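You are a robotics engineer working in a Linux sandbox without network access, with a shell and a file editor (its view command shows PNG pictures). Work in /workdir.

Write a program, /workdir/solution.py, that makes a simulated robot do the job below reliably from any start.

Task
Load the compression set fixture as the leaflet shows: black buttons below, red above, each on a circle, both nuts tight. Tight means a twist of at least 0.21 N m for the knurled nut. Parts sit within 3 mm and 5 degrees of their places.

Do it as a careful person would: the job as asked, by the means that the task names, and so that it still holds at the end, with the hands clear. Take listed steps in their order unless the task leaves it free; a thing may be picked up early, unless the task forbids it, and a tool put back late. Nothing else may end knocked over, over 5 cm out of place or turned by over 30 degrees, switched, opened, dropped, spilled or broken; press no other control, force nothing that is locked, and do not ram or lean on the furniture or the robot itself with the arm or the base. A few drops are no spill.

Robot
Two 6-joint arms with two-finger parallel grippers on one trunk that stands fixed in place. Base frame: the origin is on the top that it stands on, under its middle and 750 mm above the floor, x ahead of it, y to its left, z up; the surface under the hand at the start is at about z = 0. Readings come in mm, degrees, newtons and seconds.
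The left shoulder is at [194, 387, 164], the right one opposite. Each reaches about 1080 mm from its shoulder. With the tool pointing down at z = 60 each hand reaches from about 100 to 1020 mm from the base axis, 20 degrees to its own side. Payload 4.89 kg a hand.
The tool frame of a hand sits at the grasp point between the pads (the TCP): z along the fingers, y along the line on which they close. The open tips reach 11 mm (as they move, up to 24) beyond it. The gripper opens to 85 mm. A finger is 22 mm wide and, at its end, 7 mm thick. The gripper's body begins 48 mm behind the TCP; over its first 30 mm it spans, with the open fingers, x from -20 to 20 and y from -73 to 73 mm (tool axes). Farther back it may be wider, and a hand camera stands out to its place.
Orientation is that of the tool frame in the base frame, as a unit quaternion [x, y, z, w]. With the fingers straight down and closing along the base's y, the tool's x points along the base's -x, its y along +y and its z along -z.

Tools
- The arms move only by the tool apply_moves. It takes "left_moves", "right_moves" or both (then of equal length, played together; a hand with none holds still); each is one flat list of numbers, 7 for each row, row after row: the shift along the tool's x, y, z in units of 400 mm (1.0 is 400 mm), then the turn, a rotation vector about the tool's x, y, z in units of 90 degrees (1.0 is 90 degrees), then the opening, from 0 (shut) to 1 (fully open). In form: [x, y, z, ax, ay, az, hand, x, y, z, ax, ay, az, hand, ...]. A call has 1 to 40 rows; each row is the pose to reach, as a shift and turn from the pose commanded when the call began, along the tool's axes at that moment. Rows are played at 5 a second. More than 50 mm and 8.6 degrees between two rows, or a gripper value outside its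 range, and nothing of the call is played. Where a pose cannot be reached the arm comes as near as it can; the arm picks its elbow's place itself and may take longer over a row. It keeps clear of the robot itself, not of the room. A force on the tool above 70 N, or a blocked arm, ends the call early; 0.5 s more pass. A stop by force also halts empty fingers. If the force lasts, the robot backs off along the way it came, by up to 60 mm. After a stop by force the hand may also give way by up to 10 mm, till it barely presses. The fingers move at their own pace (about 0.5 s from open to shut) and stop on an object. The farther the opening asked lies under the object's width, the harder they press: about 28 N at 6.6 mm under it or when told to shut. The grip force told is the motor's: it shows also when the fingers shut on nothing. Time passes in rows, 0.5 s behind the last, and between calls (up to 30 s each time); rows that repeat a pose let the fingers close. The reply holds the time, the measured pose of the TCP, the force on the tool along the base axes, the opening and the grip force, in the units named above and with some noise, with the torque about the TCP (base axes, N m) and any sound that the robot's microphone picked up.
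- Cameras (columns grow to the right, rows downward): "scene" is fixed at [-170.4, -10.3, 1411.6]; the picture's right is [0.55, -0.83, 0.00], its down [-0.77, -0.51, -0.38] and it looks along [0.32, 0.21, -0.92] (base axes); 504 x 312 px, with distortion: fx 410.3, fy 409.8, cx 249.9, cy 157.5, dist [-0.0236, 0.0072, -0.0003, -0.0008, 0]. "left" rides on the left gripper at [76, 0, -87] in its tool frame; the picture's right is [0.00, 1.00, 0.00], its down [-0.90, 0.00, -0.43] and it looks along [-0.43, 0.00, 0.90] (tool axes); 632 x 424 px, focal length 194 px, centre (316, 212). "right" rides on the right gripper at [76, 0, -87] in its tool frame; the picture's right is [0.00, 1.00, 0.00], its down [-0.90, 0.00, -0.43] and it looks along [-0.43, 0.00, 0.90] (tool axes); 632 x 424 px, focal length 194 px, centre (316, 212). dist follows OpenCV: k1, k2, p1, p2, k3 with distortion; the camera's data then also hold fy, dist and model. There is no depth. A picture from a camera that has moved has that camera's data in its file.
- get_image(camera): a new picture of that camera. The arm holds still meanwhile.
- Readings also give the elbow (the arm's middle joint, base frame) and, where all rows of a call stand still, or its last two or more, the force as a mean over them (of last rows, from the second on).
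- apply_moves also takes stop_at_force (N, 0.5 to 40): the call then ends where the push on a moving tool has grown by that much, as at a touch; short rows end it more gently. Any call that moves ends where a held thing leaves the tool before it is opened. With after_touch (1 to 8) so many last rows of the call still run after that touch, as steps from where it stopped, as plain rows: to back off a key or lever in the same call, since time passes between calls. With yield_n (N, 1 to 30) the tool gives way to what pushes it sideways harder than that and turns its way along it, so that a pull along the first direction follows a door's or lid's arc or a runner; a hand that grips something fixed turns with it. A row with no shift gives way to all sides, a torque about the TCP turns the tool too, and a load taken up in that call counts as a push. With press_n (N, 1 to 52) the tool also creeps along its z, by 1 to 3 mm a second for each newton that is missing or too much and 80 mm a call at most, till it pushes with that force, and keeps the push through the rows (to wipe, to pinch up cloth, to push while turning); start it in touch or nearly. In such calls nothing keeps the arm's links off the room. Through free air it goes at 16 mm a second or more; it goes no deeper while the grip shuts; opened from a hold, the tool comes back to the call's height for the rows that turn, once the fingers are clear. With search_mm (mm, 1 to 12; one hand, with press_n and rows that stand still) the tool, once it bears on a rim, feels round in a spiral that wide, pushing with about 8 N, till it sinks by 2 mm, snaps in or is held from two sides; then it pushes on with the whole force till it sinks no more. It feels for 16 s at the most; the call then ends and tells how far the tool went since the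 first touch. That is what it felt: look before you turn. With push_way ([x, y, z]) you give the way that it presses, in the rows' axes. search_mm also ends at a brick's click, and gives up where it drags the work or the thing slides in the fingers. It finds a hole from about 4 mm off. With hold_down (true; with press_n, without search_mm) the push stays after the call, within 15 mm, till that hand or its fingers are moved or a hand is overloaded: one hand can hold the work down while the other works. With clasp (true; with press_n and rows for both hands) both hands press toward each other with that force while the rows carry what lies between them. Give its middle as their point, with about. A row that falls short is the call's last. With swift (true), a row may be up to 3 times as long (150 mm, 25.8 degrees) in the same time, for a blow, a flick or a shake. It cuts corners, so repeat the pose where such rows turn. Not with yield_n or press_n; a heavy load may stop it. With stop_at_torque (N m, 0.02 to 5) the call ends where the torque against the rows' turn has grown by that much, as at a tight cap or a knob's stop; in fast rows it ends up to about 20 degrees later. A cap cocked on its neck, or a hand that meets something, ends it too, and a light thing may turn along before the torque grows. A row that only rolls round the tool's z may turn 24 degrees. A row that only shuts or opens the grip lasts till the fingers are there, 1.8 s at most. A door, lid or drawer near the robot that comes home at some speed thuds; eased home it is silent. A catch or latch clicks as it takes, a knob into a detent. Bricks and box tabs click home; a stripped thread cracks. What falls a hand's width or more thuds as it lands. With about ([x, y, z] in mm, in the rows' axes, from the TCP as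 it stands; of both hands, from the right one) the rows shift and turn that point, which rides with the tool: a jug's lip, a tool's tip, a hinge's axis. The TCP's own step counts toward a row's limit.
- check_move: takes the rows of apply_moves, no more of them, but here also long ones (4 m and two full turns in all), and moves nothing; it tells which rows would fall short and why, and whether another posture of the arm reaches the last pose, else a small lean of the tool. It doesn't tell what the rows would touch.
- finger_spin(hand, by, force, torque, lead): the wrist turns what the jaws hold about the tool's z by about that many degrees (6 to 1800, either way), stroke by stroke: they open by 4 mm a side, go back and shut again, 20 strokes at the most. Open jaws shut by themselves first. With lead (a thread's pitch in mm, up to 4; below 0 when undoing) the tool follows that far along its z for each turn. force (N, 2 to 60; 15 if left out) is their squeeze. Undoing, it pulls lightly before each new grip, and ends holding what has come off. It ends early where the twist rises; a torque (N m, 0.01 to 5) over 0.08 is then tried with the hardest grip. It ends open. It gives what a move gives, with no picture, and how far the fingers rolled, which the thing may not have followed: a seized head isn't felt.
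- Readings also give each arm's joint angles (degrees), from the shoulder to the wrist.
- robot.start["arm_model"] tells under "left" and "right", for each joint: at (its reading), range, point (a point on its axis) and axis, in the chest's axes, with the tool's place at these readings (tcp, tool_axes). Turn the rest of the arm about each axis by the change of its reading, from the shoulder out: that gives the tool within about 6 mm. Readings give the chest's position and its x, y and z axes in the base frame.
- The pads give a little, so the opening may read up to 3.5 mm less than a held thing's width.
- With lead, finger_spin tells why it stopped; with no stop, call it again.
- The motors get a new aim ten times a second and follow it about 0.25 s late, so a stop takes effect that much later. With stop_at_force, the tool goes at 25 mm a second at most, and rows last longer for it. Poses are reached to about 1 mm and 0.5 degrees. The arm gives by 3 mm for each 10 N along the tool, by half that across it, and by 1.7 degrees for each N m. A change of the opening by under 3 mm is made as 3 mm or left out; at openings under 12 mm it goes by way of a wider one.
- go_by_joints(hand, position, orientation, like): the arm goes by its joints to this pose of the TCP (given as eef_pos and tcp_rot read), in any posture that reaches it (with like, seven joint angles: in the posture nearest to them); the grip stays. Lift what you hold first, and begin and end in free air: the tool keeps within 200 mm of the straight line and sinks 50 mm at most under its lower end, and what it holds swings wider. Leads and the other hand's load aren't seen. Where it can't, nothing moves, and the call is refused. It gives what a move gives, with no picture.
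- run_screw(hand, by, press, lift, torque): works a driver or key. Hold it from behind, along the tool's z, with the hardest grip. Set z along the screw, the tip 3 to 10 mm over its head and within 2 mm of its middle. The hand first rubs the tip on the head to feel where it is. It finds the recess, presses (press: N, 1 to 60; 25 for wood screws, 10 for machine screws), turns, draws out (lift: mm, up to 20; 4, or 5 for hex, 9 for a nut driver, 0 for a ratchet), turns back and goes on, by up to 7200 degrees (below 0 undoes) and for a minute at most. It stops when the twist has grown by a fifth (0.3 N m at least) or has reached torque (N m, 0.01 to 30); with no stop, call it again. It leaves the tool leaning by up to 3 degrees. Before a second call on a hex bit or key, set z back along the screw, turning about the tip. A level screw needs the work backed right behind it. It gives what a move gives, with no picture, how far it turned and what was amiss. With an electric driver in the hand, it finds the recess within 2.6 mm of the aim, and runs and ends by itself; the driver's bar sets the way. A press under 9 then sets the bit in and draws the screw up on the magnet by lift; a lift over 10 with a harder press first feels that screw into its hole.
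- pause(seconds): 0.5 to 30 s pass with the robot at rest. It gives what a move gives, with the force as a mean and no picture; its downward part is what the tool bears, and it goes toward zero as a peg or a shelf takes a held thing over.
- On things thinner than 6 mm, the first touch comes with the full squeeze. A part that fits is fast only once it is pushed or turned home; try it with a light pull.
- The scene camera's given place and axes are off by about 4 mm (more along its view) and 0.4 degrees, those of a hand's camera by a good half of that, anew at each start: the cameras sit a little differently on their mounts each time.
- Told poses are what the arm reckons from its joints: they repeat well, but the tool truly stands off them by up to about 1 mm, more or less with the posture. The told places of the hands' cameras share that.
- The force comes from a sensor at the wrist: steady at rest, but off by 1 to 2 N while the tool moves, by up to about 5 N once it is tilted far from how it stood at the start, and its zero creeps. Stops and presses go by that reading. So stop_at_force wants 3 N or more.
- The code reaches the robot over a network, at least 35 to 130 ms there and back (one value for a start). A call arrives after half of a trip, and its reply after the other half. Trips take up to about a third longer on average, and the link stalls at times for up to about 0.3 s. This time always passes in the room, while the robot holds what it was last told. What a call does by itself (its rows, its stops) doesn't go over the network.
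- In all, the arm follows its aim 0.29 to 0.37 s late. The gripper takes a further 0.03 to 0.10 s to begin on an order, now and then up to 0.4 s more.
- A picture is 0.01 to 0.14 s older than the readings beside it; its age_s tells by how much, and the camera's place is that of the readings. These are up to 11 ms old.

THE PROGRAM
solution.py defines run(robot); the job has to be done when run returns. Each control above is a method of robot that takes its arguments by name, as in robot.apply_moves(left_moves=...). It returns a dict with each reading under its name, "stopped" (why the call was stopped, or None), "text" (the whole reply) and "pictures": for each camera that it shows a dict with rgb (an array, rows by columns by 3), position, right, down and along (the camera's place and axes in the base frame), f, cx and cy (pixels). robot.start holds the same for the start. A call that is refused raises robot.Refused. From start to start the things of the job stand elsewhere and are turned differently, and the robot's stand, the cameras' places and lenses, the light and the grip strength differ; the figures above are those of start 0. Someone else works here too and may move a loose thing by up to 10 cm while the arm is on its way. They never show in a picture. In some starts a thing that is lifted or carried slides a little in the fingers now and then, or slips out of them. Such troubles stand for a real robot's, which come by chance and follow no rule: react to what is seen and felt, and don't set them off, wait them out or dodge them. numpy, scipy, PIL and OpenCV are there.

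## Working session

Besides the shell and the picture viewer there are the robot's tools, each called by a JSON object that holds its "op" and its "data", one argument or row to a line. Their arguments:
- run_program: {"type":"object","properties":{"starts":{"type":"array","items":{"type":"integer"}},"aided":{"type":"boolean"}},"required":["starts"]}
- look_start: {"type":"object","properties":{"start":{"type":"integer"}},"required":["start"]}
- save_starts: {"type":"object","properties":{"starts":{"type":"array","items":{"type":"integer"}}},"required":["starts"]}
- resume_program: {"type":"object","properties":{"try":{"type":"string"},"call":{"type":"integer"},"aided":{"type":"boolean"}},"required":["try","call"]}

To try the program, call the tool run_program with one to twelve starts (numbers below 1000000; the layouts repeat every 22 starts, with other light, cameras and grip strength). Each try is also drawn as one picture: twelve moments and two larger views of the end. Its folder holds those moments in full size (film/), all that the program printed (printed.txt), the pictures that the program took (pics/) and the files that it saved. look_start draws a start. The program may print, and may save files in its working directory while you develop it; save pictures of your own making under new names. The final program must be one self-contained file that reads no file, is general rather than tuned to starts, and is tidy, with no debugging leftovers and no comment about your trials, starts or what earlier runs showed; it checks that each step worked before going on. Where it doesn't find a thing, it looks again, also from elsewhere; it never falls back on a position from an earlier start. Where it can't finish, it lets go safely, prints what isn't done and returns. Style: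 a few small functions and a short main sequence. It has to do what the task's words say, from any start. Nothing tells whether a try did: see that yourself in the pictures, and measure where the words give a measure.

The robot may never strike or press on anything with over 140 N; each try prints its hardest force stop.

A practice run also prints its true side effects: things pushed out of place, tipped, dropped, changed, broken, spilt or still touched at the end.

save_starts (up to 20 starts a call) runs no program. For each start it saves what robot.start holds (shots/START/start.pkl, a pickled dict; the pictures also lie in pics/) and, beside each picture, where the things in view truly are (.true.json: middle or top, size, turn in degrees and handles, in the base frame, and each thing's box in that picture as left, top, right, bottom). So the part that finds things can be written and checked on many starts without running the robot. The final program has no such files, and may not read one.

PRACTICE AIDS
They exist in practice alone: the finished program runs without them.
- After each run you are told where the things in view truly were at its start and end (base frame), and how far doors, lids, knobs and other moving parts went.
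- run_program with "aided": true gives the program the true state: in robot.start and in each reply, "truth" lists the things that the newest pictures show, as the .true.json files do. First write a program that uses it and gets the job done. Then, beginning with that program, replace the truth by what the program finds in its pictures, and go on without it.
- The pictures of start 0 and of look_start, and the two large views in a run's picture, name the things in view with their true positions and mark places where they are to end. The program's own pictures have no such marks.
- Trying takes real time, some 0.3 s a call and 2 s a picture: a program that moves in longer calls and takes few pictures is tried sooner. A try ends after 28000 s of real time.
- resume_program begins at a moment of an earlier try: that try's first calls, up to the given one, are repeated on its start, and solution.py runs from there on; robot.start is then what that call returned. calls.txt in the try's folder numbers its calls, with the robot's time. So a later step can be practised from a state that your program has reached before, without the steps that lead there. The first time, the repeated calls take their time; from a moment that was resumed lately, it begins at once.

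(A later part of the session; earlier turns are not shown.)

```bash
cd /workdir && wc -l src/*.py && ls
```

```text
  352 src/a_vision.py
  146 src/b_motion.py
  101 src/c_arm.py
  712 src/d_job.py
   82 src/z_dev.py
 1393 total
a.txt
b.txt
build.sh
core.py
ds.py
ed.py
exp_a.py
exp_b.py
exp_c.py
exp_d.py
exp_e.py
exp_f.py
exp_head.py
exp_head2.py
exp_nut.py
exp_probe.py
fits.pkl
lay.py
lg.py
lib0.py
m1.py
mont.py
pics
places.pkl
plates.pkl
rp.py
runs
shots
sm.py
solution.py
src
src_old1
src_old2
src_old3
src_old4
src_old5
src_old6
start0
t1.py
t10.py
t11.py
t12.py
t12.txt
t13.py
t14.py
t15.py
t16.py
t17.py
t18.py
t19.py
t2.py
t20.py
t21.py
t22.py
t23.py
t24.py
t25.py
t26.py
t27.py
t28.py
t29.py
t3.py
t30.py
t31.py
t32.py
t4.py
t5.py
t6.py
t7.py
t8.py
t9.py
tn.py
tr.py
tw.py
v
xb.sh
```

```bash
cd /workdir && cat src/a_vision.py
```

```text
"""Loads the compression set fixture: rings, black buttons, platen, rings, red buttons, platen, nuts.

Lengths are in mm and angles in degrees, in the base frame unless a comment says otherwise.
"""
from collections import Counter
from contextlib import suppress
from dataclasses import dataclass
from functools import cache, partial
from itertools import chain, combinations, islice, product

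import cv2
import numpy as np
from scipy import ndimage
from scipy.spatial.transform import Rotation

# ---------------------------------------------------------------- the kit

# Tubes and shells belong to the neighbouring kit; they are known so as not to pass for rings and nuts.
WIDTH = {"ring": 24.0, "black": 29.0, "red": 29.0, "nut": 32.0, "platen": 50.0, "base": 80.0,
         "stud": 10.0, "rest": 96.0, "tube": 19.0, "shell": 36.0}
HEIGHT = {"ring": 9.4, "black": 12.5, "red": 12.5, "nut": 18.0, "platen": 8.0, "base": 17.0,
          "stud": 68.0, "rest": 14.0, "tube": 24.0, "shell": 24.0}
LENGTH = {"platen": 188.0, "base": 200.0, "rest": 112.0}
BUTTONS = ("black", "red")
KNURL = (6.0, 17.0)  # from where to where a nut has its full width
CIRCLES, CIRCLE_RADIUS = (-40.0, 0.0, 40.0), 16.15
STUDS, PITCH = (-76.0, 76.0), 1.5
LEAFLET_WIDTH, LEAFLET_DEPTH, LEAFLET_HEIGHT, LEAFLET_SLOPE = 420.0, 193.0, 265.0, 63.0
UP = np.array([0.0, 0.0, 1.0])


@dataclass(eq=False)
class Thing:
    """A part, given by the middle of its underside; a leaflet, by the middle of its front edge."""
    kind: str
    foot: np.ndarray
    yaw: float = 0.0
    score: float = 1.0

    @property
    def top(self):
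        return self.foot + HEIGHT[self.kind] * UP

    def moved(self, shift):
        return Thing(self.kind, self.foot + shift, self.yaw)


def direction(yaw):
    a = np.radians(yaw)
    return np.stack([np.cos(a), np.sin(a), 0 * a], -1)


def bearing(v):
    return np.degrees(np.arctan2(v[..., 1], v[..., 0]))


def wrap(angle, period=360):
    return (angle + period / 2) % period - period / 2


def flat(v):
    return np.hypot(v[..., 0], v[..., 1])


def turn(rotvec):
    return Rotation.from_rotvec(rotvec, degrees=True).as_matrix()


# ---------------------------------------------------------------- pictures

class View:
    """A hand camera's picture; mount is the camera's correction (shift, turn) in its own axes.

    The camera's place is reckoned from the TCP, so that what it sees shares the arm's own error.
    """
    FINGER_ROW, FROM_TCP = 228, np.array([0.0, -31.2, -111.2])

    def __init__(self, picture, tcp, opening, mount):
        self.picture, self.tcp, self.opening = picture, tcp, opening
        self.remount(mount)
        r, g, b = np.moveaxis(picture["rgb"].astype(np.float32) + 12, -1, 0)
        table = [np.median(c[:self.FINGER_ROW]) for c in (r, g, r / g, g / b)]
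        self.grey = (r + g + b) / (3 * table[1])
        self.yellow = np.log(g / b / table[3])
        redness = np.log(r / g / table[2])
        dark = np.clip(1.6 * (0.85 - r / table[0]), 0, 1) * np.clip(2 - 5 * np.maximum(redness, self.yellow), 0, 1)
        brass = np.clip(2.2 * self.yellow, 0, 1) * np.clip(2.5 - 6 * redness, 0, 1)
        self.likeness = {"black": dark, "nut": dark, "shell": dark, "ring": brass, "tube": brass,
                         "red": np.clip(1.4 * redness, 0, 1)}

    def remount(self, mount):
        axes = np.column_stack([self.picture[k] for k in ("right", "down", "along")])
        self.eye = self.tcp + axes @ (self.FROM_TCP + mount[:3])
        self.axes = axes @ turn(mount[3:])

    def pixels(self, points):
        q = (points - self.eye) @ self.axes
        centre = np.array([self.picture["cx"], self.picture["cy"]]) - 0.5
        return q[..., :2] / np.maximum(q[..., 2:], 1) * self.picture["f"] + centre

    def sample(self, image, points):
        uv = self.pixels(points)
        return ndimage.map_coordinates(image, [uv[..., 1], uv[..., 0]], order=1, mode="nearest")

    def shows(self, points):
        """Whether points lie in the part of the picture that the fingers leave free."""
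        u, v = np.moveaxis(self.pixels(points), -1, 0)
        side = abs(u - self.picture["cx"])
        free = self.FINGER_ROW + 0.55 * np.maximum(side - 100, 0) + 90 * (side < 0.75 * self.opening - 8)
        return (side < self.picture["cx"] - 2) & (v > 1) & (v < free)

    def grid(self, z, step):
        """A level grid of points under the camera."""
        half = 1.3 * max(self.eye[2] - z, 150)
        span = np.arange(-half, half, step)
        x, y = np.meshgrid(self.eye[0] + span, self.eye[1] + span, indexing="ij")
        return np.stack([x, y, np.full_like(x, z)], -1)

    def pixel_size(self, point):
        return np.linalg.norm(point - self.eye) / self.picture["f"]


def peaks(score, size, least):
    found = np.argwhere((score == ndimage.maximum_filter(score, size)) & (score > least))
    return sorted(map(tuple, found), key=lambda at: -score[at])


def trace(view, image, points, normals, reach, line=False, axis=UP):
    """Looks along the normals for a falling edge or a dark line.

    Gives each offset, its contrast, and how the offset changes with a shift of its point.
    """
    steps = np.linspace(-reach, reach, 41)
    pitch, pixel = steps[1] - steps[0], view.pixel_size(points.mean(0))
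    profile = view.sample(image, points[:, None] + steps[:, None] * normals[:, None])
    sigma = 0.7 * pixel / pitch
    response = ndimage.gaussian_filter1d(profile - profile.mean(1, keepdims=True), sigma,
                                         order=2 if line else 1, mode="nearest")
    response *= sigma ** 2 / profile.mean(1, keepdims=True) if line else -sigma
    best = response[:, 1:-1].argmax(1) + 1
    low, mid, high = (response[np.arange(len(best)), best + k] for k in (-1, 0, 1))
    offset = steps[best] + pitch * np.clip(0.5 * (high - low) / np.maximum(2 * mid - low - high, 1e-9), -1, 1)
    slope = np.cross(np.cross(axis, normals), points - view.eye)
    return offset, mid, slope / np.sum(slope * normals, 1, keepdims=True)


def robust_solve(rows, values, spread, noise, prior=0.0):
    """Least squares that ignores outliers; the unknowns are expected within spread of prior."""
    x = np.zeros(rows.shape[1])
    stiffness = (noise / np.asarray(spread, float)) ** 2
    for scale in (8, 4, 2, 1, 1, 1):
        weighted = rows.T / (1 + ((rows @ x - values) / (scale * noise)) ** 2) ** 2
        x = np.linalg.solve(weighted @ rows + np.diag(stiffness), weighted @ values + stiffness * prior)
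    return x, np.abs(rows @ x - values)


def merge(things, distance):
    """Joins sightings of the same thing: the best one gives the place, and their scores add up."""
    joined = []
    for thing in sorted(things, key=lambda t: -t.score):
        twin = next((t for t in joined if t.kind == thing.kind and flat(t.foot - thing.foot) < distance), None)
        if twin:
            twin.score += thing.score
        else:
            joined.append(thing)
    return [t for t in joined if not any(o.score > t.score and flat(o.foot - t.foot) < distance for o in joined)]


# ---------------------------------------------------------------- round parts

def fit_round(view, kind, foot):
    """Fits the outline of an upright part near foot; gives None unless it looks like its kind."""
    normals = direction(np.arange(0, 360, 7.5))
    pixel = view.pixel_size(foot)
    radius = WIDTH[kind] / 2 - 0.4 * pixel  # the bright table bleeds over an edge
    low, high = KNURL if kind == "nut" else (0, HEIGHT[kind])
    for reach in (8, 4, 1.5 + 1.5 * pixel):
        points = foot + radius * normals
        points[:, 2] += np.where(np.sum((points - view.eye) * normals, 1) > 0, high, low)
        offset, contrast, _ = trace(view, view.likeness[kind], points, normals, reach)
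        seen = (contrast > 0.025) & view.shows(points)
        x, miss = robust_solve(np.c_[normals[:, :2], np.ones(len(normals))][seen], offset[seen], [9, 9, 0.3], 0.5)
        foot = foot + [x[0], x[1], 0]
    support = np.sum(miss < 0.4 + 0.4 * pixel) / len(normals)
    thing = Thing(kind, foot, score=(support - 0.5) / pixel / (1 + x[2] ** 2))
    thing.score *= face_match(view, thing)
    return thing if support > 0.68 and -1.25 < x[2] < 0.6 + 0.25 * pixel and thing.score > 0 else None


def face_match(view, thing):
    """From 0 to 1: all parts have a broad face, and buttons carry white lettering unless turned over."""
    def face(image, radii):
        return view.sample(image, thing.top + np.array(radii)[:, None, None] * direction(np.arange(0, 360, 15)))

    rim = np.array([0.7, 0.8]) * WIDTH[thing.kind] / 2
    lettering = np.percentile(face(view.grey, [2, 4, 6, 8]), 85) - np.median(face(view.grey, rim))
    filled = np.percentile(face(view.likeness[thing.kind], rim), 30)
    if thing.kind == "black":
        return (filled > 0.3) * (1 if lettering > 0.3 else 0.4)
    if thing.kind == "nut":
        return filled > 0.3 and lettering < 0.3
    return filled > 0.15


def find_rounds(view, z=0.0):
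    """All buttons, rings and nuts that the picture shows standing at height z."""
    step, found = 2.0, []
    grid = view.grid(z + 7, step)
    shown = view.shows(grid)
    for kind, image in view.likeness.items():
        plan, sigma = view.sample(image, grid), WIDTH[kind] / 3.5 / step
        blob = ndimage.gaussian_filter(plan, sigma) - ndimage.gaussian_filter(plan, 1.6 * sigma)
        for at in peaks(blob * shown, 7, 0.03 if kind == "ring" else 0.08)[:30]:
            found.append(fit_round(view, kind, grid[at] - 7 * UP))
    return merge([t for t in found if t], 12)


def creep(view, button):
    """How far a button between two plates stands from its place, by the dark arc of its near side."""
    normals = direction(bearing(view.eye - button.foot) + np.arange(-85, 86, 5))
    darkness, shift = -np.log(view.picture["rgb"][..., 1] + 12.0), np.zeros(3)
    for reach in (6, 4, 3):
        points = button.foot + shift + WIDTH[button.kind] / 2 * normals
        offset, _, _ = trace(view, darkness, points, normals, reach)
        shift[:2] += robust_solve(normals[:, :2], offset, [9, 9], 0.5)[0]
    return shift


# ---------------------------------------------------------------- base and platens

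def trace_circles(view, middle, axes, reach):
    """Measures the three printed circles against a plate's pose: points, offsets, slopes."""
    normals = np.tile(direction(np.arange(0, 360, 6)), (3, 1)) @ axes.T
    points = middle + np.repeat(CIRCLES, 60)[:, None] * axes[:, 0] + CIRCLE_RADIUS * normals
    offset, contrast, slope = trace(view, view.grey, points, normals, reach, line=True, axis=axes[:, 2])
    seen = contrast > 0.008
    return points[seen], offset[seen], slope[seen]


def rigid_rows(points, slope, pivot):
    return np.c_[slope, np.radians(np.cross(points - pivot, slope))]


def fit_circles(view, middle, axes, lift=0.01, lean=0.001, reaches=(3.5, 2.5, 2.5)):
    """Refines a plate's pose; lift and lean are how freely it may rise and tilt. Also gives the share seen."""
    for reach in reaches:
        points, offset, slope = trace_circles(view, middle, axes, reach)
        x, miss = robust_solve(rigid_rows(points, slope, middle), offset, [5, 5, lift, lean, lean, 5], 0.3)
        middle, axes = middle + x[:3], turn(x[3:]) @ axes
    return middle, axes, np.sum(miss < 0.45 * view.pixel_size(middle)) / 180


def side_contrast(view, middle, axes, kind):
    """How clearly a plate's two long edges show where they would be for that kind."""
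    along = middle + np.linspace(-90, 90, 37)[:, None] * axes[:, 0]
    total = 0
    for side in (-axes[:, 1], axes[:, 1]):
        inner, outer = (along + (WIDTH[kind] / 2 + d) * side for d in (-2, 2))
        total += np.median(sum(abs(view.sample(i, inner) - view.sample(i, outer)) for i in (view.grey, view.yellow)))
    return total


def find_plates(view, z=20.0):
    """The bare base and platens with their tops near height z, by their rows of three circles."""
    grid = view.grid(z, 1.0)
    plan = np.log(view.sample(view.grey, grid))
    lines = np.clip(cv2.morphologyEx(cv2.GaussianBlur(plan, (0, 0), 0.7), cv2.MORPH_BLACKHAT, np.ones((6, 6))), 0, 0.1)
    gap = np.abs(np.hypot(*np.mgrid[-22:23, -22:23]) - CIRCLE_RADIUS)
    on, off = gap < 1.2, (gap > 3) & (gap < 5.5)
    score = cv2.filter2D(lines, -1, on / on.sum() - off / off.sum()) * view.shows(grid)
    centres = np.array([grid[at] for at in peaks(score, 21, 0.02)[:30]]).reshape(-1, 3)
    found = []
    for i, j in np.argwhere(np.triu(np.abs(flat(centres[:, None] - centres) - 2 * CIRCLES[2]) < 5)):
        middle, axes = (centres[i] + centres[j]) / 2, turn(bearing(centres[j] - centres[i]) * UP)
        middle, axes, support = fit_circles(view, middle, axes, lift=5, lean=2)
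        if support > 0.77 and axes[2, 2] > 0.985:  # the platen that is drawn on the leaflet slopes
            kind = max(("base", "platen"), key=lambda k: side_contrast(view, middle, axes, k))
            found.append(Thing(kind, middle - HEIGHT[kind] * UP, bearing(axes[:, 0]), support / view.pixel_size(middle)))
    return merge(found, 25)


def adjust_camera(views, plate):
    """Solves for the camera's mount and a plate's place together, from pictures at several yaws."""
    mount, middle, yaw = np.zeros(6), plate.top, plate.yaw
    for reach in (7, 5, 3, 2.5, 2.5):
        rows, offsets = [], []
        for view in views:
            view.remount(mount)
            points, offset, slope = trace_circles(view, middle, turn(yaw * UP), reach)
            camera = -rigid_rows(points, slope, view.eye) @ np.kron(np.eye(2), view.axes)
            rows.append(np.c_[camera, rigid_rows(points, slope, middle)[:, [0, 1, 5]]])
            offsets.append(offset)
        x, miss = robust_solve(np.vstack(rows), np.hstack(offsets), [0.7] * 3 + [0.1] * 3 + [9] * 3, 0.3,
                               np.r_[-mount, 0, 0, 0])
        mount, middle, yaw = mount + x[:6], middle + [x[6], x[7], 0], yaw + x[8]
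    found = Thing(plate.kind, middle - HEIGHT[plate.kind] * UP, yaw)
    return (mount, found) if np.sum(miss < 0.45) > 90 * len(views) else None


# ---------------------------------------------------------------- the table

TABLE_STEP = 3.0
TABLE = np.stack(np.meshgrid(np.arange(0, 660, TABLE_STEP), np.arange(-600, 900, TABLE_STEP), [0.0],
                             indexing="ij"), -1)[:, :, 0]


def find_leaflets(views):
    """The standing leaflets, by the long straight edge where the yellowish table meets white card."""
    votes, count = 0, 0
    for view in views:
        near, far = TABLE - [7, 0, 0], TABLE + [4, 0, 0]
        paler = view.sample(view.yellow, near) - view.sample(view.yellow, far)
        plain = (view.sample(view.grey, far) > 0.5) & (view.sample(view.yellow, near) < 0.2)
        shown = view.shows(far) & view.shows(near)
        votes, count = votes + shown * (np.clip(paler / 0.06, -1, 1) * plain - 0.4), count + shown
    edge = (votes / np.maximum(count, 1)).astype(np.float32)
    yaws = np.arange(-20, 20.1, 1.0)
    offsets = np.moveaxis(np.mgrid[-30:31, -75:76, 0:1], 0, -1)[:, :, 0] * TABLE_STEP
    scores = []
    for yaw in yaws:
        line = np.exp(-(offsets @ direction(yaw) / 4) ** 2) * (abs(offsets @ direction(yaw + 90)) < LEAFLET_WIDTH / 2)
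        scores.append(cv2.filter2D(edge, -1, line / line.sum(), borderType=cv2.BORDER_CONSTANT))
    best, which = np.max(scores, 0), np.argmax(scores, 0)
    found = merge([Thing("leaflet", TABLE[at], yaws[which[at]], best[at]) for at in peaks(best, 31, 0.17)], 300)
    return [align_sides(views, leaflet) for leaflet in found]


def align_sides(views, leaflet):
    """Shifts a leaflet along its front edge to where its two sloping sides show."""
    across, slope = direction(leaflet.yaw + 90), np.radians(LEAFLET_SLOPE)
    rising = np.cos(slope) * direction(leaflet.yaw) + np.sin(slope) * UP
    shifts, total = np.arange(-60, 60.0), 0
    for side in (-across, across):
        edge = leaflet.foot + LEAFLET_WIDTH / 2 * side + np.arange(5, 280, 8)[:, None] * rising
        edges = edge + shifts[:, None, None] * across
        for view in views:
            step = abs(view.sample(view.grey, edges + 2 * side) - view.sample(view.grey, edges - 2 * side))
            tint = view.sample(view.yellow, edges + 3 * side) - view.sample(view.yellow, edges - 3 * side)
            total += np.sum((np.minimum(step, 0.08) + np.clip(tint, -0.1, 0.1)) * view.shows(edge), 1)
    return Thing("leaflet", leaflet.foot + shifts[np.argmax(total)] * across, leaflet.yaw, leaflet.score)


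def find_clutter(views, parts):
    """For each cell of the table, the distance to the nearest thing on it that is not one of parts."""
    least = np.full(TABLE.shape[:2], 2.0)
    for view in views:
        odd = view.sample(np.max(list(view.likeness.values()), 0), TABLE + 6 * UP)
        least = np.where(view.shows(TABLE + 6 * UP) & (flat(TABLE - view.eye) < view.eye[2]), np.minimum(least, odd), least)
    taken = (least > 0.5) & (least < 2)
    for part in parts:
        taken &= flat(TABLE - part.foot) > WIDTH[part.kind] / 2 + 9
    return ndimage.distance_transform_edt(~ndimage.binary_opening(taken, np.ones((2, 2)))) * TABLE_STEP
```

```bash
cd /workdir && cat src/b_motion.py src/c_arm.py
```

```text
# ---------------------------------------------------------------- the arms' geometry

# A pose is the TCP's x, y, z and the tool's yaw, pitch and roll away from pointing straight down.
DOWN = np.diag([-1.0, 1.0, -1.0])
ARM_FOOT = {"left": np.array([60.0, 420.0, 0.0]), "right": np.array([60.0, -420.0, 0.0])}
INWARD = {"left": -1, "right": 1}
SHOULDER, UPPER_ARM, FOREARM, ARM_OFFSET, WRIST_LINK, WRIST_TO_TCP = 164, 425, 392, 134, 100, 242
LEAST_WRIST_RADIUS, LEAST_SPAN, LONGEST_SPAN = 211, 160, 811
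FULLY_OPEN, JAW_PLAY, SQUEEZE, PAD_HALF_WIDTH, FINGER_THICKNESS = 85.0, 11.0, 8.0, 11.0, 7.0


def tool_axes(poses):
    return Rotation.from_euler("ZYX", poses[..., 3:], degrees=True).as_matrix() @ DOWN


def shifted(pose, shift):
    return np.r_[pose[:3] + shift, pose[3:]]


def backed_off(pose, distance):
    return shifted(pose, -distance * tool_axes(pose)[:, 2])


def fingertip(opening):
    """How far the fingers reach beyond the TCP; they swing on links 57 mm long."""
    return np.sqrt(57.15 ** 2 - (opening / 2 - 5.9) ** 2) - 32.95


def tip_corner(pose):
    """The lowest corner of the shut fingertips."""
    axes = tool_axes(pose)
    return pose[:3] + axes @ np.r_[-np.sign(axes[2, :2]) * [PAD_HALF_WIDTH, FINGER_THICKNESS], fingertip(0)]


def on_tips(point, pose):
    """The pose, turned nearly as the given one, at which the shut fingers stand on the point by one corner."""
    pose = np.r_[point, pose[3:] + [0, 2, 2]]
    middle = point + fingertip(0) * tool_axes(pose)[:, 2]
    return shifted(pose, point - np.r_[middle[:2], tip_corner(pose)[2]])


def posture(hand, poses):
    """For rows of poses: spheres along the arm, its heading, its wrist's roll and its slack in reach."""
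    axes = tool_axes(poses)
    wrist = poses[:, :3] - WRIST_TO_TCP * axes[:, :, 2]
    out = wrist - ARM_FOOT[hand]
    heading = bearing(out) - INWARD[hand] * np.degrees(np.arcsin(np.minimum(ARM_OFFSET / flat(out), 1)))
    ahead, left = direction(heading), direction(heading + 90)
    link = np.cross(axes[:, :, 2], left)
    link /= np.linalg.norm(link, axis=1, keepdims=True)
    roll = np.degrees(np.arctan2(np.sum(link * axes[:, :, 1], 1), -np.sum(link * axes[:, :, 0], 1)))
    aside, root = INWARD[hand] * ARM_OFFSET * left, ARM_FOOT[hand] + SHOULDER * UP
    knuckle = wrist - WRIST_LINK * link - aside
    span = np.linalg.norm(knuckle - root, axis=1)
    rise = np.arctan2(knuckle[:, 2] - SHOULDER, np.sum((knuckle - root) * ahead, 1)) + np.arccos(
        np.clip((UPPER_ARM ** 2 + span ** 2 - FOREARM ** 2) / (2 * UPPER_ARM * span), -1, 1))
    elbow = root + UPPER_ARM * (np.cos(rise)[:, None] * ahead + np.sin(rise)[:, None] * UP)
    links = [(root + aside, elbow + aside, 62, 7), (root + aside, root + aside, 88, 1),
             (elbow, knuckle, 50, 8), (knuckle + aside, wrist, 55, 3)]
    spheres = np.concatenate([np.insert(np.linspace(a, b, n, axis=1), 3, r, 2) for a, b, r, n in links], 1)
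    return spheres, heading, -roll, np.min([flat(out) - LEAST_WRIST_RADIUS, span - LEAST_SPAN, LONGEST_SPAN - span], 0)


def unwound(hand, pose):
    """The same pose with the yaw that the wrist's limited roll gives it."""
    _, heading, roll, _ = posture(hand, pose[None])
    return np.r_[pose[:3], heading + roll + wrap(pose[3] - heading - roll), pose[4:]]


def pose_of(hand, position, axes):
    return unwound(hand, np.r_[position, Rotation.from_matrix(axes @ DOWN).as_euler("ZYX", degrees=True)])


def hand_spheres(opening):
    """The gripper and its camera as rows of x, y, z and radius, in the tool frame."""
    tip, half = fingertip(opening), opening / 2
    finger = [(x, half + 4, tip - z, 4) for x in (-7, 0, 7) for z in (4, 12, 20, 28)]
    finger += [(0, half + 14, tip - 42, 15), (0, half / 2 + 30, -48, 18), (0, half / 5 + 45, -66, 21), (0, 15, -70, 22)]
    body = [(0, 0, -100, 42), (0, 0, -140, 45), (0, 0, -190, 45), (45, 0, -120, 28), (80, 0, -95, 32)]
    return np.vstack([finger, np.array(finger) * [1, -1, 1, 1], body])


def carried(poses, spheres):
    """Spheres of the tool frame at each of the poses."""
    centres = poses[:, None, :3] + spheres[:, :3] @ np.swapaxes(tool_axes(poses), 1, 2)
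    return np.concatenate([centres, np.broadcast_to(spheres[:, 3:], centres.shape[:2] + (1,))], 2)


def straight(start, goal, step=42.0):
    change = goal - start
    count = np.ceil(max(np.linalg.norm(change[:3]) / step, np.linalg.norm(change[3:]) / 7, 1))
    return np.linspace(start, goal, int(count) + 1)[1:]


def screwing(pose, axis, angle, step=8.4):
    """A path from the pose on that turns clockwise about an upright axis and follows a nut down its stud."""
    return np.array([np.r_[axis + turn(-by * UP) @ (pose[:3] - axis) - PITCH * by / 360 * UP, pose[3] - by, pose[4:]]
                     for by in np.linspace(0, angle, int(np.ceil(abs(angle) / step)) + 1)])


def with_margin(stops):
    """The same poses a few mm aside, on each side in turn."""
    return [np.array([shifted(stop, 5 * direction(side)) for stop in stops]) for side in range(0, 360, 90)]


def arc(hand, start, goal):
    """A path that bends round the arm's own foot."""
    def polar(pose):
        return np.r_[bearing(pose[:3] - ARM_FOOT[hand]), flat(pose[:3] - ARM_FOOT[hand]), pose[2:]]

    a, b = polar(start), polar(goal)
    length = np.linalg.norm((b - a)[:3] * [np.radians(max(a[1], b[1])), 1, 1])
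    steps = np.linspace(a, b, int(np.ceil(max(length / 42, np.linalg.norm((b - a)[3:]) / 7, 1))) + 1)[1:]
    return np.c_[(ARM_FOOT[hand] + steps[:, 1:2] * direction(steps[:, 0]))[:, :2], steps[:, 2:]]


# ---------------------------------------------------------------- obstacles

def outside(*gaps):
    """Distance to a body, from the gaps to its faces."""
    return np.linalg.norm(np.maximum(gaps, 0), axis=0) + np.minimum(np.max(gaps, 0), 0)


def distance_to(thing, points):
    along, across, up = np.moveaxis((points - thing.foot) @ turn(thing.yaw * UP), -1, 0)
    if thing.kind == "leaflet":
        sin, cos = np.sin(np.radians(LEAFLET_SLOPE)), np.cos(np.radians(LEAFLET_SLOPE))
        slope = np.max([up * cos - along * sin, along - LEAFLET_DEPTH, up - LEAFLET_HEIGHT], 0)
        return outside(slope, abs(across) - LEAFLET_WIDTH / 2) - 8
    if thing.kind in LENGTH:
        return outside(abs(along) - LENGTH[thing.kind] / 2, abs(across) - WIDTH[thing.kind] / 2, up - HEIGHT[thing.kind])
    return outside(np.hypot(along, across) - WIDTH[thing.kind] / 2, up - HEIGHT[thing.kind])


def from_nearer_foot(thing):
    return min((thing.foot - foot for foot in ARM_FOOT.values()), key=flat)


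def distance_to_trunk(points):
    """Distance to the arms' feet and the camera pole; close by, the robot's own check has the last word."""
    x, y, z = np.moveaxis(points, -1, 0)
    feet = np.hypot(x - 60, abs(y) - 420)
    return np.min([outside(feet - 87, z - 100), outside(feet - 72, z - 235),
                   outside(x - 66, -60 - x, abs(y) - 26, z - 78), np.hypot(x + 0.2 * z + 5, y) - 25], 0)


# ---------------------------------------------------------------- moving an arm

class Trouble(Exception):
    """A step that did not work."""


class Arm:
    """One arm with its latest readings, its camera and what it holds."""

    def __init__(self, robot, hand):
        self.robot, self.hand = robot, hand
        self.opening, self.mount, self.parked = FULLY_OPEN, np.zeros(6), False
        self.held = self.held_foot = self.held_axes = None
        self.read(robot.start)

    def read(self, reply):
        self.axes = Rotation.from_quat(reply[f"{self.hand}_tcp_rot"]).as_matrix()
        self.pose = pose_of(self.hand, reply[f"{self.hand}_eef_pos"], self.axes)
        self.gap, self.force, self.torque = (reply[f"{self.hand}_{key}"] for key in ("opening", "contact_force", "ft_torque"))
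        return reply

    def twist_about(self, point):
        """The torque on the hand about the upright through the point, in N m."""
        return self.torque[2] + np.cross(self.pose[:3] - point, self.force)[2] / 1000

    def rows(self, path, openings=None):
        turns = Rotation.from_matrix(self.axes.T @ tool_axes(path)).as_rotvec(degrees=True)
        for before, this in zip(turns, turns[1:]):
            if np.linalg.norm(this - before) > 180:
                this -= 360 * this / np.linalg.norm(this)
        shifts = (path[:, :3] - self.pose[:3]) @ self.axes
        rows = np.c_[shifts / 400, turns / 90, np.broadcast_to(openings or self.opening, len(path)) / FULLY_OPEN]
        return {f"{self.hand}_moves": rows.ravel().tolist()}

    def move(self, path, openings=None, **options):
        try:
            return self.read(self.robot.apply_moves(**self.rows(path, openings), **options))
        except self.robot.Refused as refusal:
            raise Trouble("the arm is not where it should be") from refusal

    def play(self, path, rest=2, **options):
        """Follows the path and rests at its end; tells whether it was stopped on the way."""
        path = np.vstack([path] + [path[-1]] * rest)
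        for piece in np.array_split(path, -(-len(path) // 24)):
            stopped = self.move(piece, **options)["stopped"]
            if self.held and not -3.5 < self.gap - WIDTH[self.held.kind] < 2:
                kind, self.held = self.held.kind, None
                raise Trouble(f"a {kind} did not stay in the hand")
            if stopped:
                return True
        return False

    def go(self, goal, step=42.0, **options):
        return self.play(straight(self.pose, goal, step), **options)

    def can_follow(self, path, onward=()):
        """Asks the robot whether it reaches every pose without meeting itself."""
        some = path[np.unique(np.linspace(0, len(path) - 1, 28).round().astype(int))]
        try:
            return "fall short" not in self.robot.check_move(**self.rows(np.vstack([some, *onward])))["text"]
        except self.robot.Refused:
            return False

    def look(self):
        picture = self.robot.get_image(camera=self.hand)["pictures"][self.hand]
        return View(picture, self.pose[:3], self.gap, self.mount)

    def set_jaws(self, opening):
        self.opening = opening
        self.play(self.pose[None], rest=3)

    def grip(self, part):
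        """Shuts the jaws on the part and notes where in the hand it lies; the jaws centre it."""
        self.held = part
        self.set_jaws(WIDTH[part.kind] - SQUEEZE)
        self.held_foot = (part.foot - self.pose[:3]) @ self.axes * [1, 0, 1]
        self.held_axes = self.axes.T @ turn(part.yaw * UP)

    def foot_of_held(self):
        return self.pose[:3] + self.axes @ self.held_foot

    def release(self):
        self.held = None
        self.set_jaws(min(self.gap + JAW_PLAY, FULLY_OPEN))

    def stroke(self, path):
        """Grips a nut, takes it along the path, lets go and comes back."""
        openings = [self.opening] + [WIDTH["nut"] - SQUEEZE] * len(path) + [self.opening] * (len(path) + 1)
        self.move(np.vstack([path[0], path, path[::-1], path[0]]), openings)
        if self.gap < WIDTH["nut"] + 2:
            raise Trouble("the hand was stopped while it turned a nut")

    def spheres(self):
        if self.held is None:
            return hand_spheres(self.opening)
        length, width = (size.get(self.held.kind, WIDTH[self.held.kind]) for size in (LENGTH, WIDTH))
        body = np.stack(np.meshgrid(np.linspace(4 - length / 2, length / 2 - 4, int(length // 12)),
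                                    [4 - width / 2, 0, width / 2 - 4], [4]), -1).reshape(-1, 3)
        return np.vstack([hand_spheres(self.gap), np.insert(self.held_foot + body @ self.held_axes.T, 3, 4, 1)])
```

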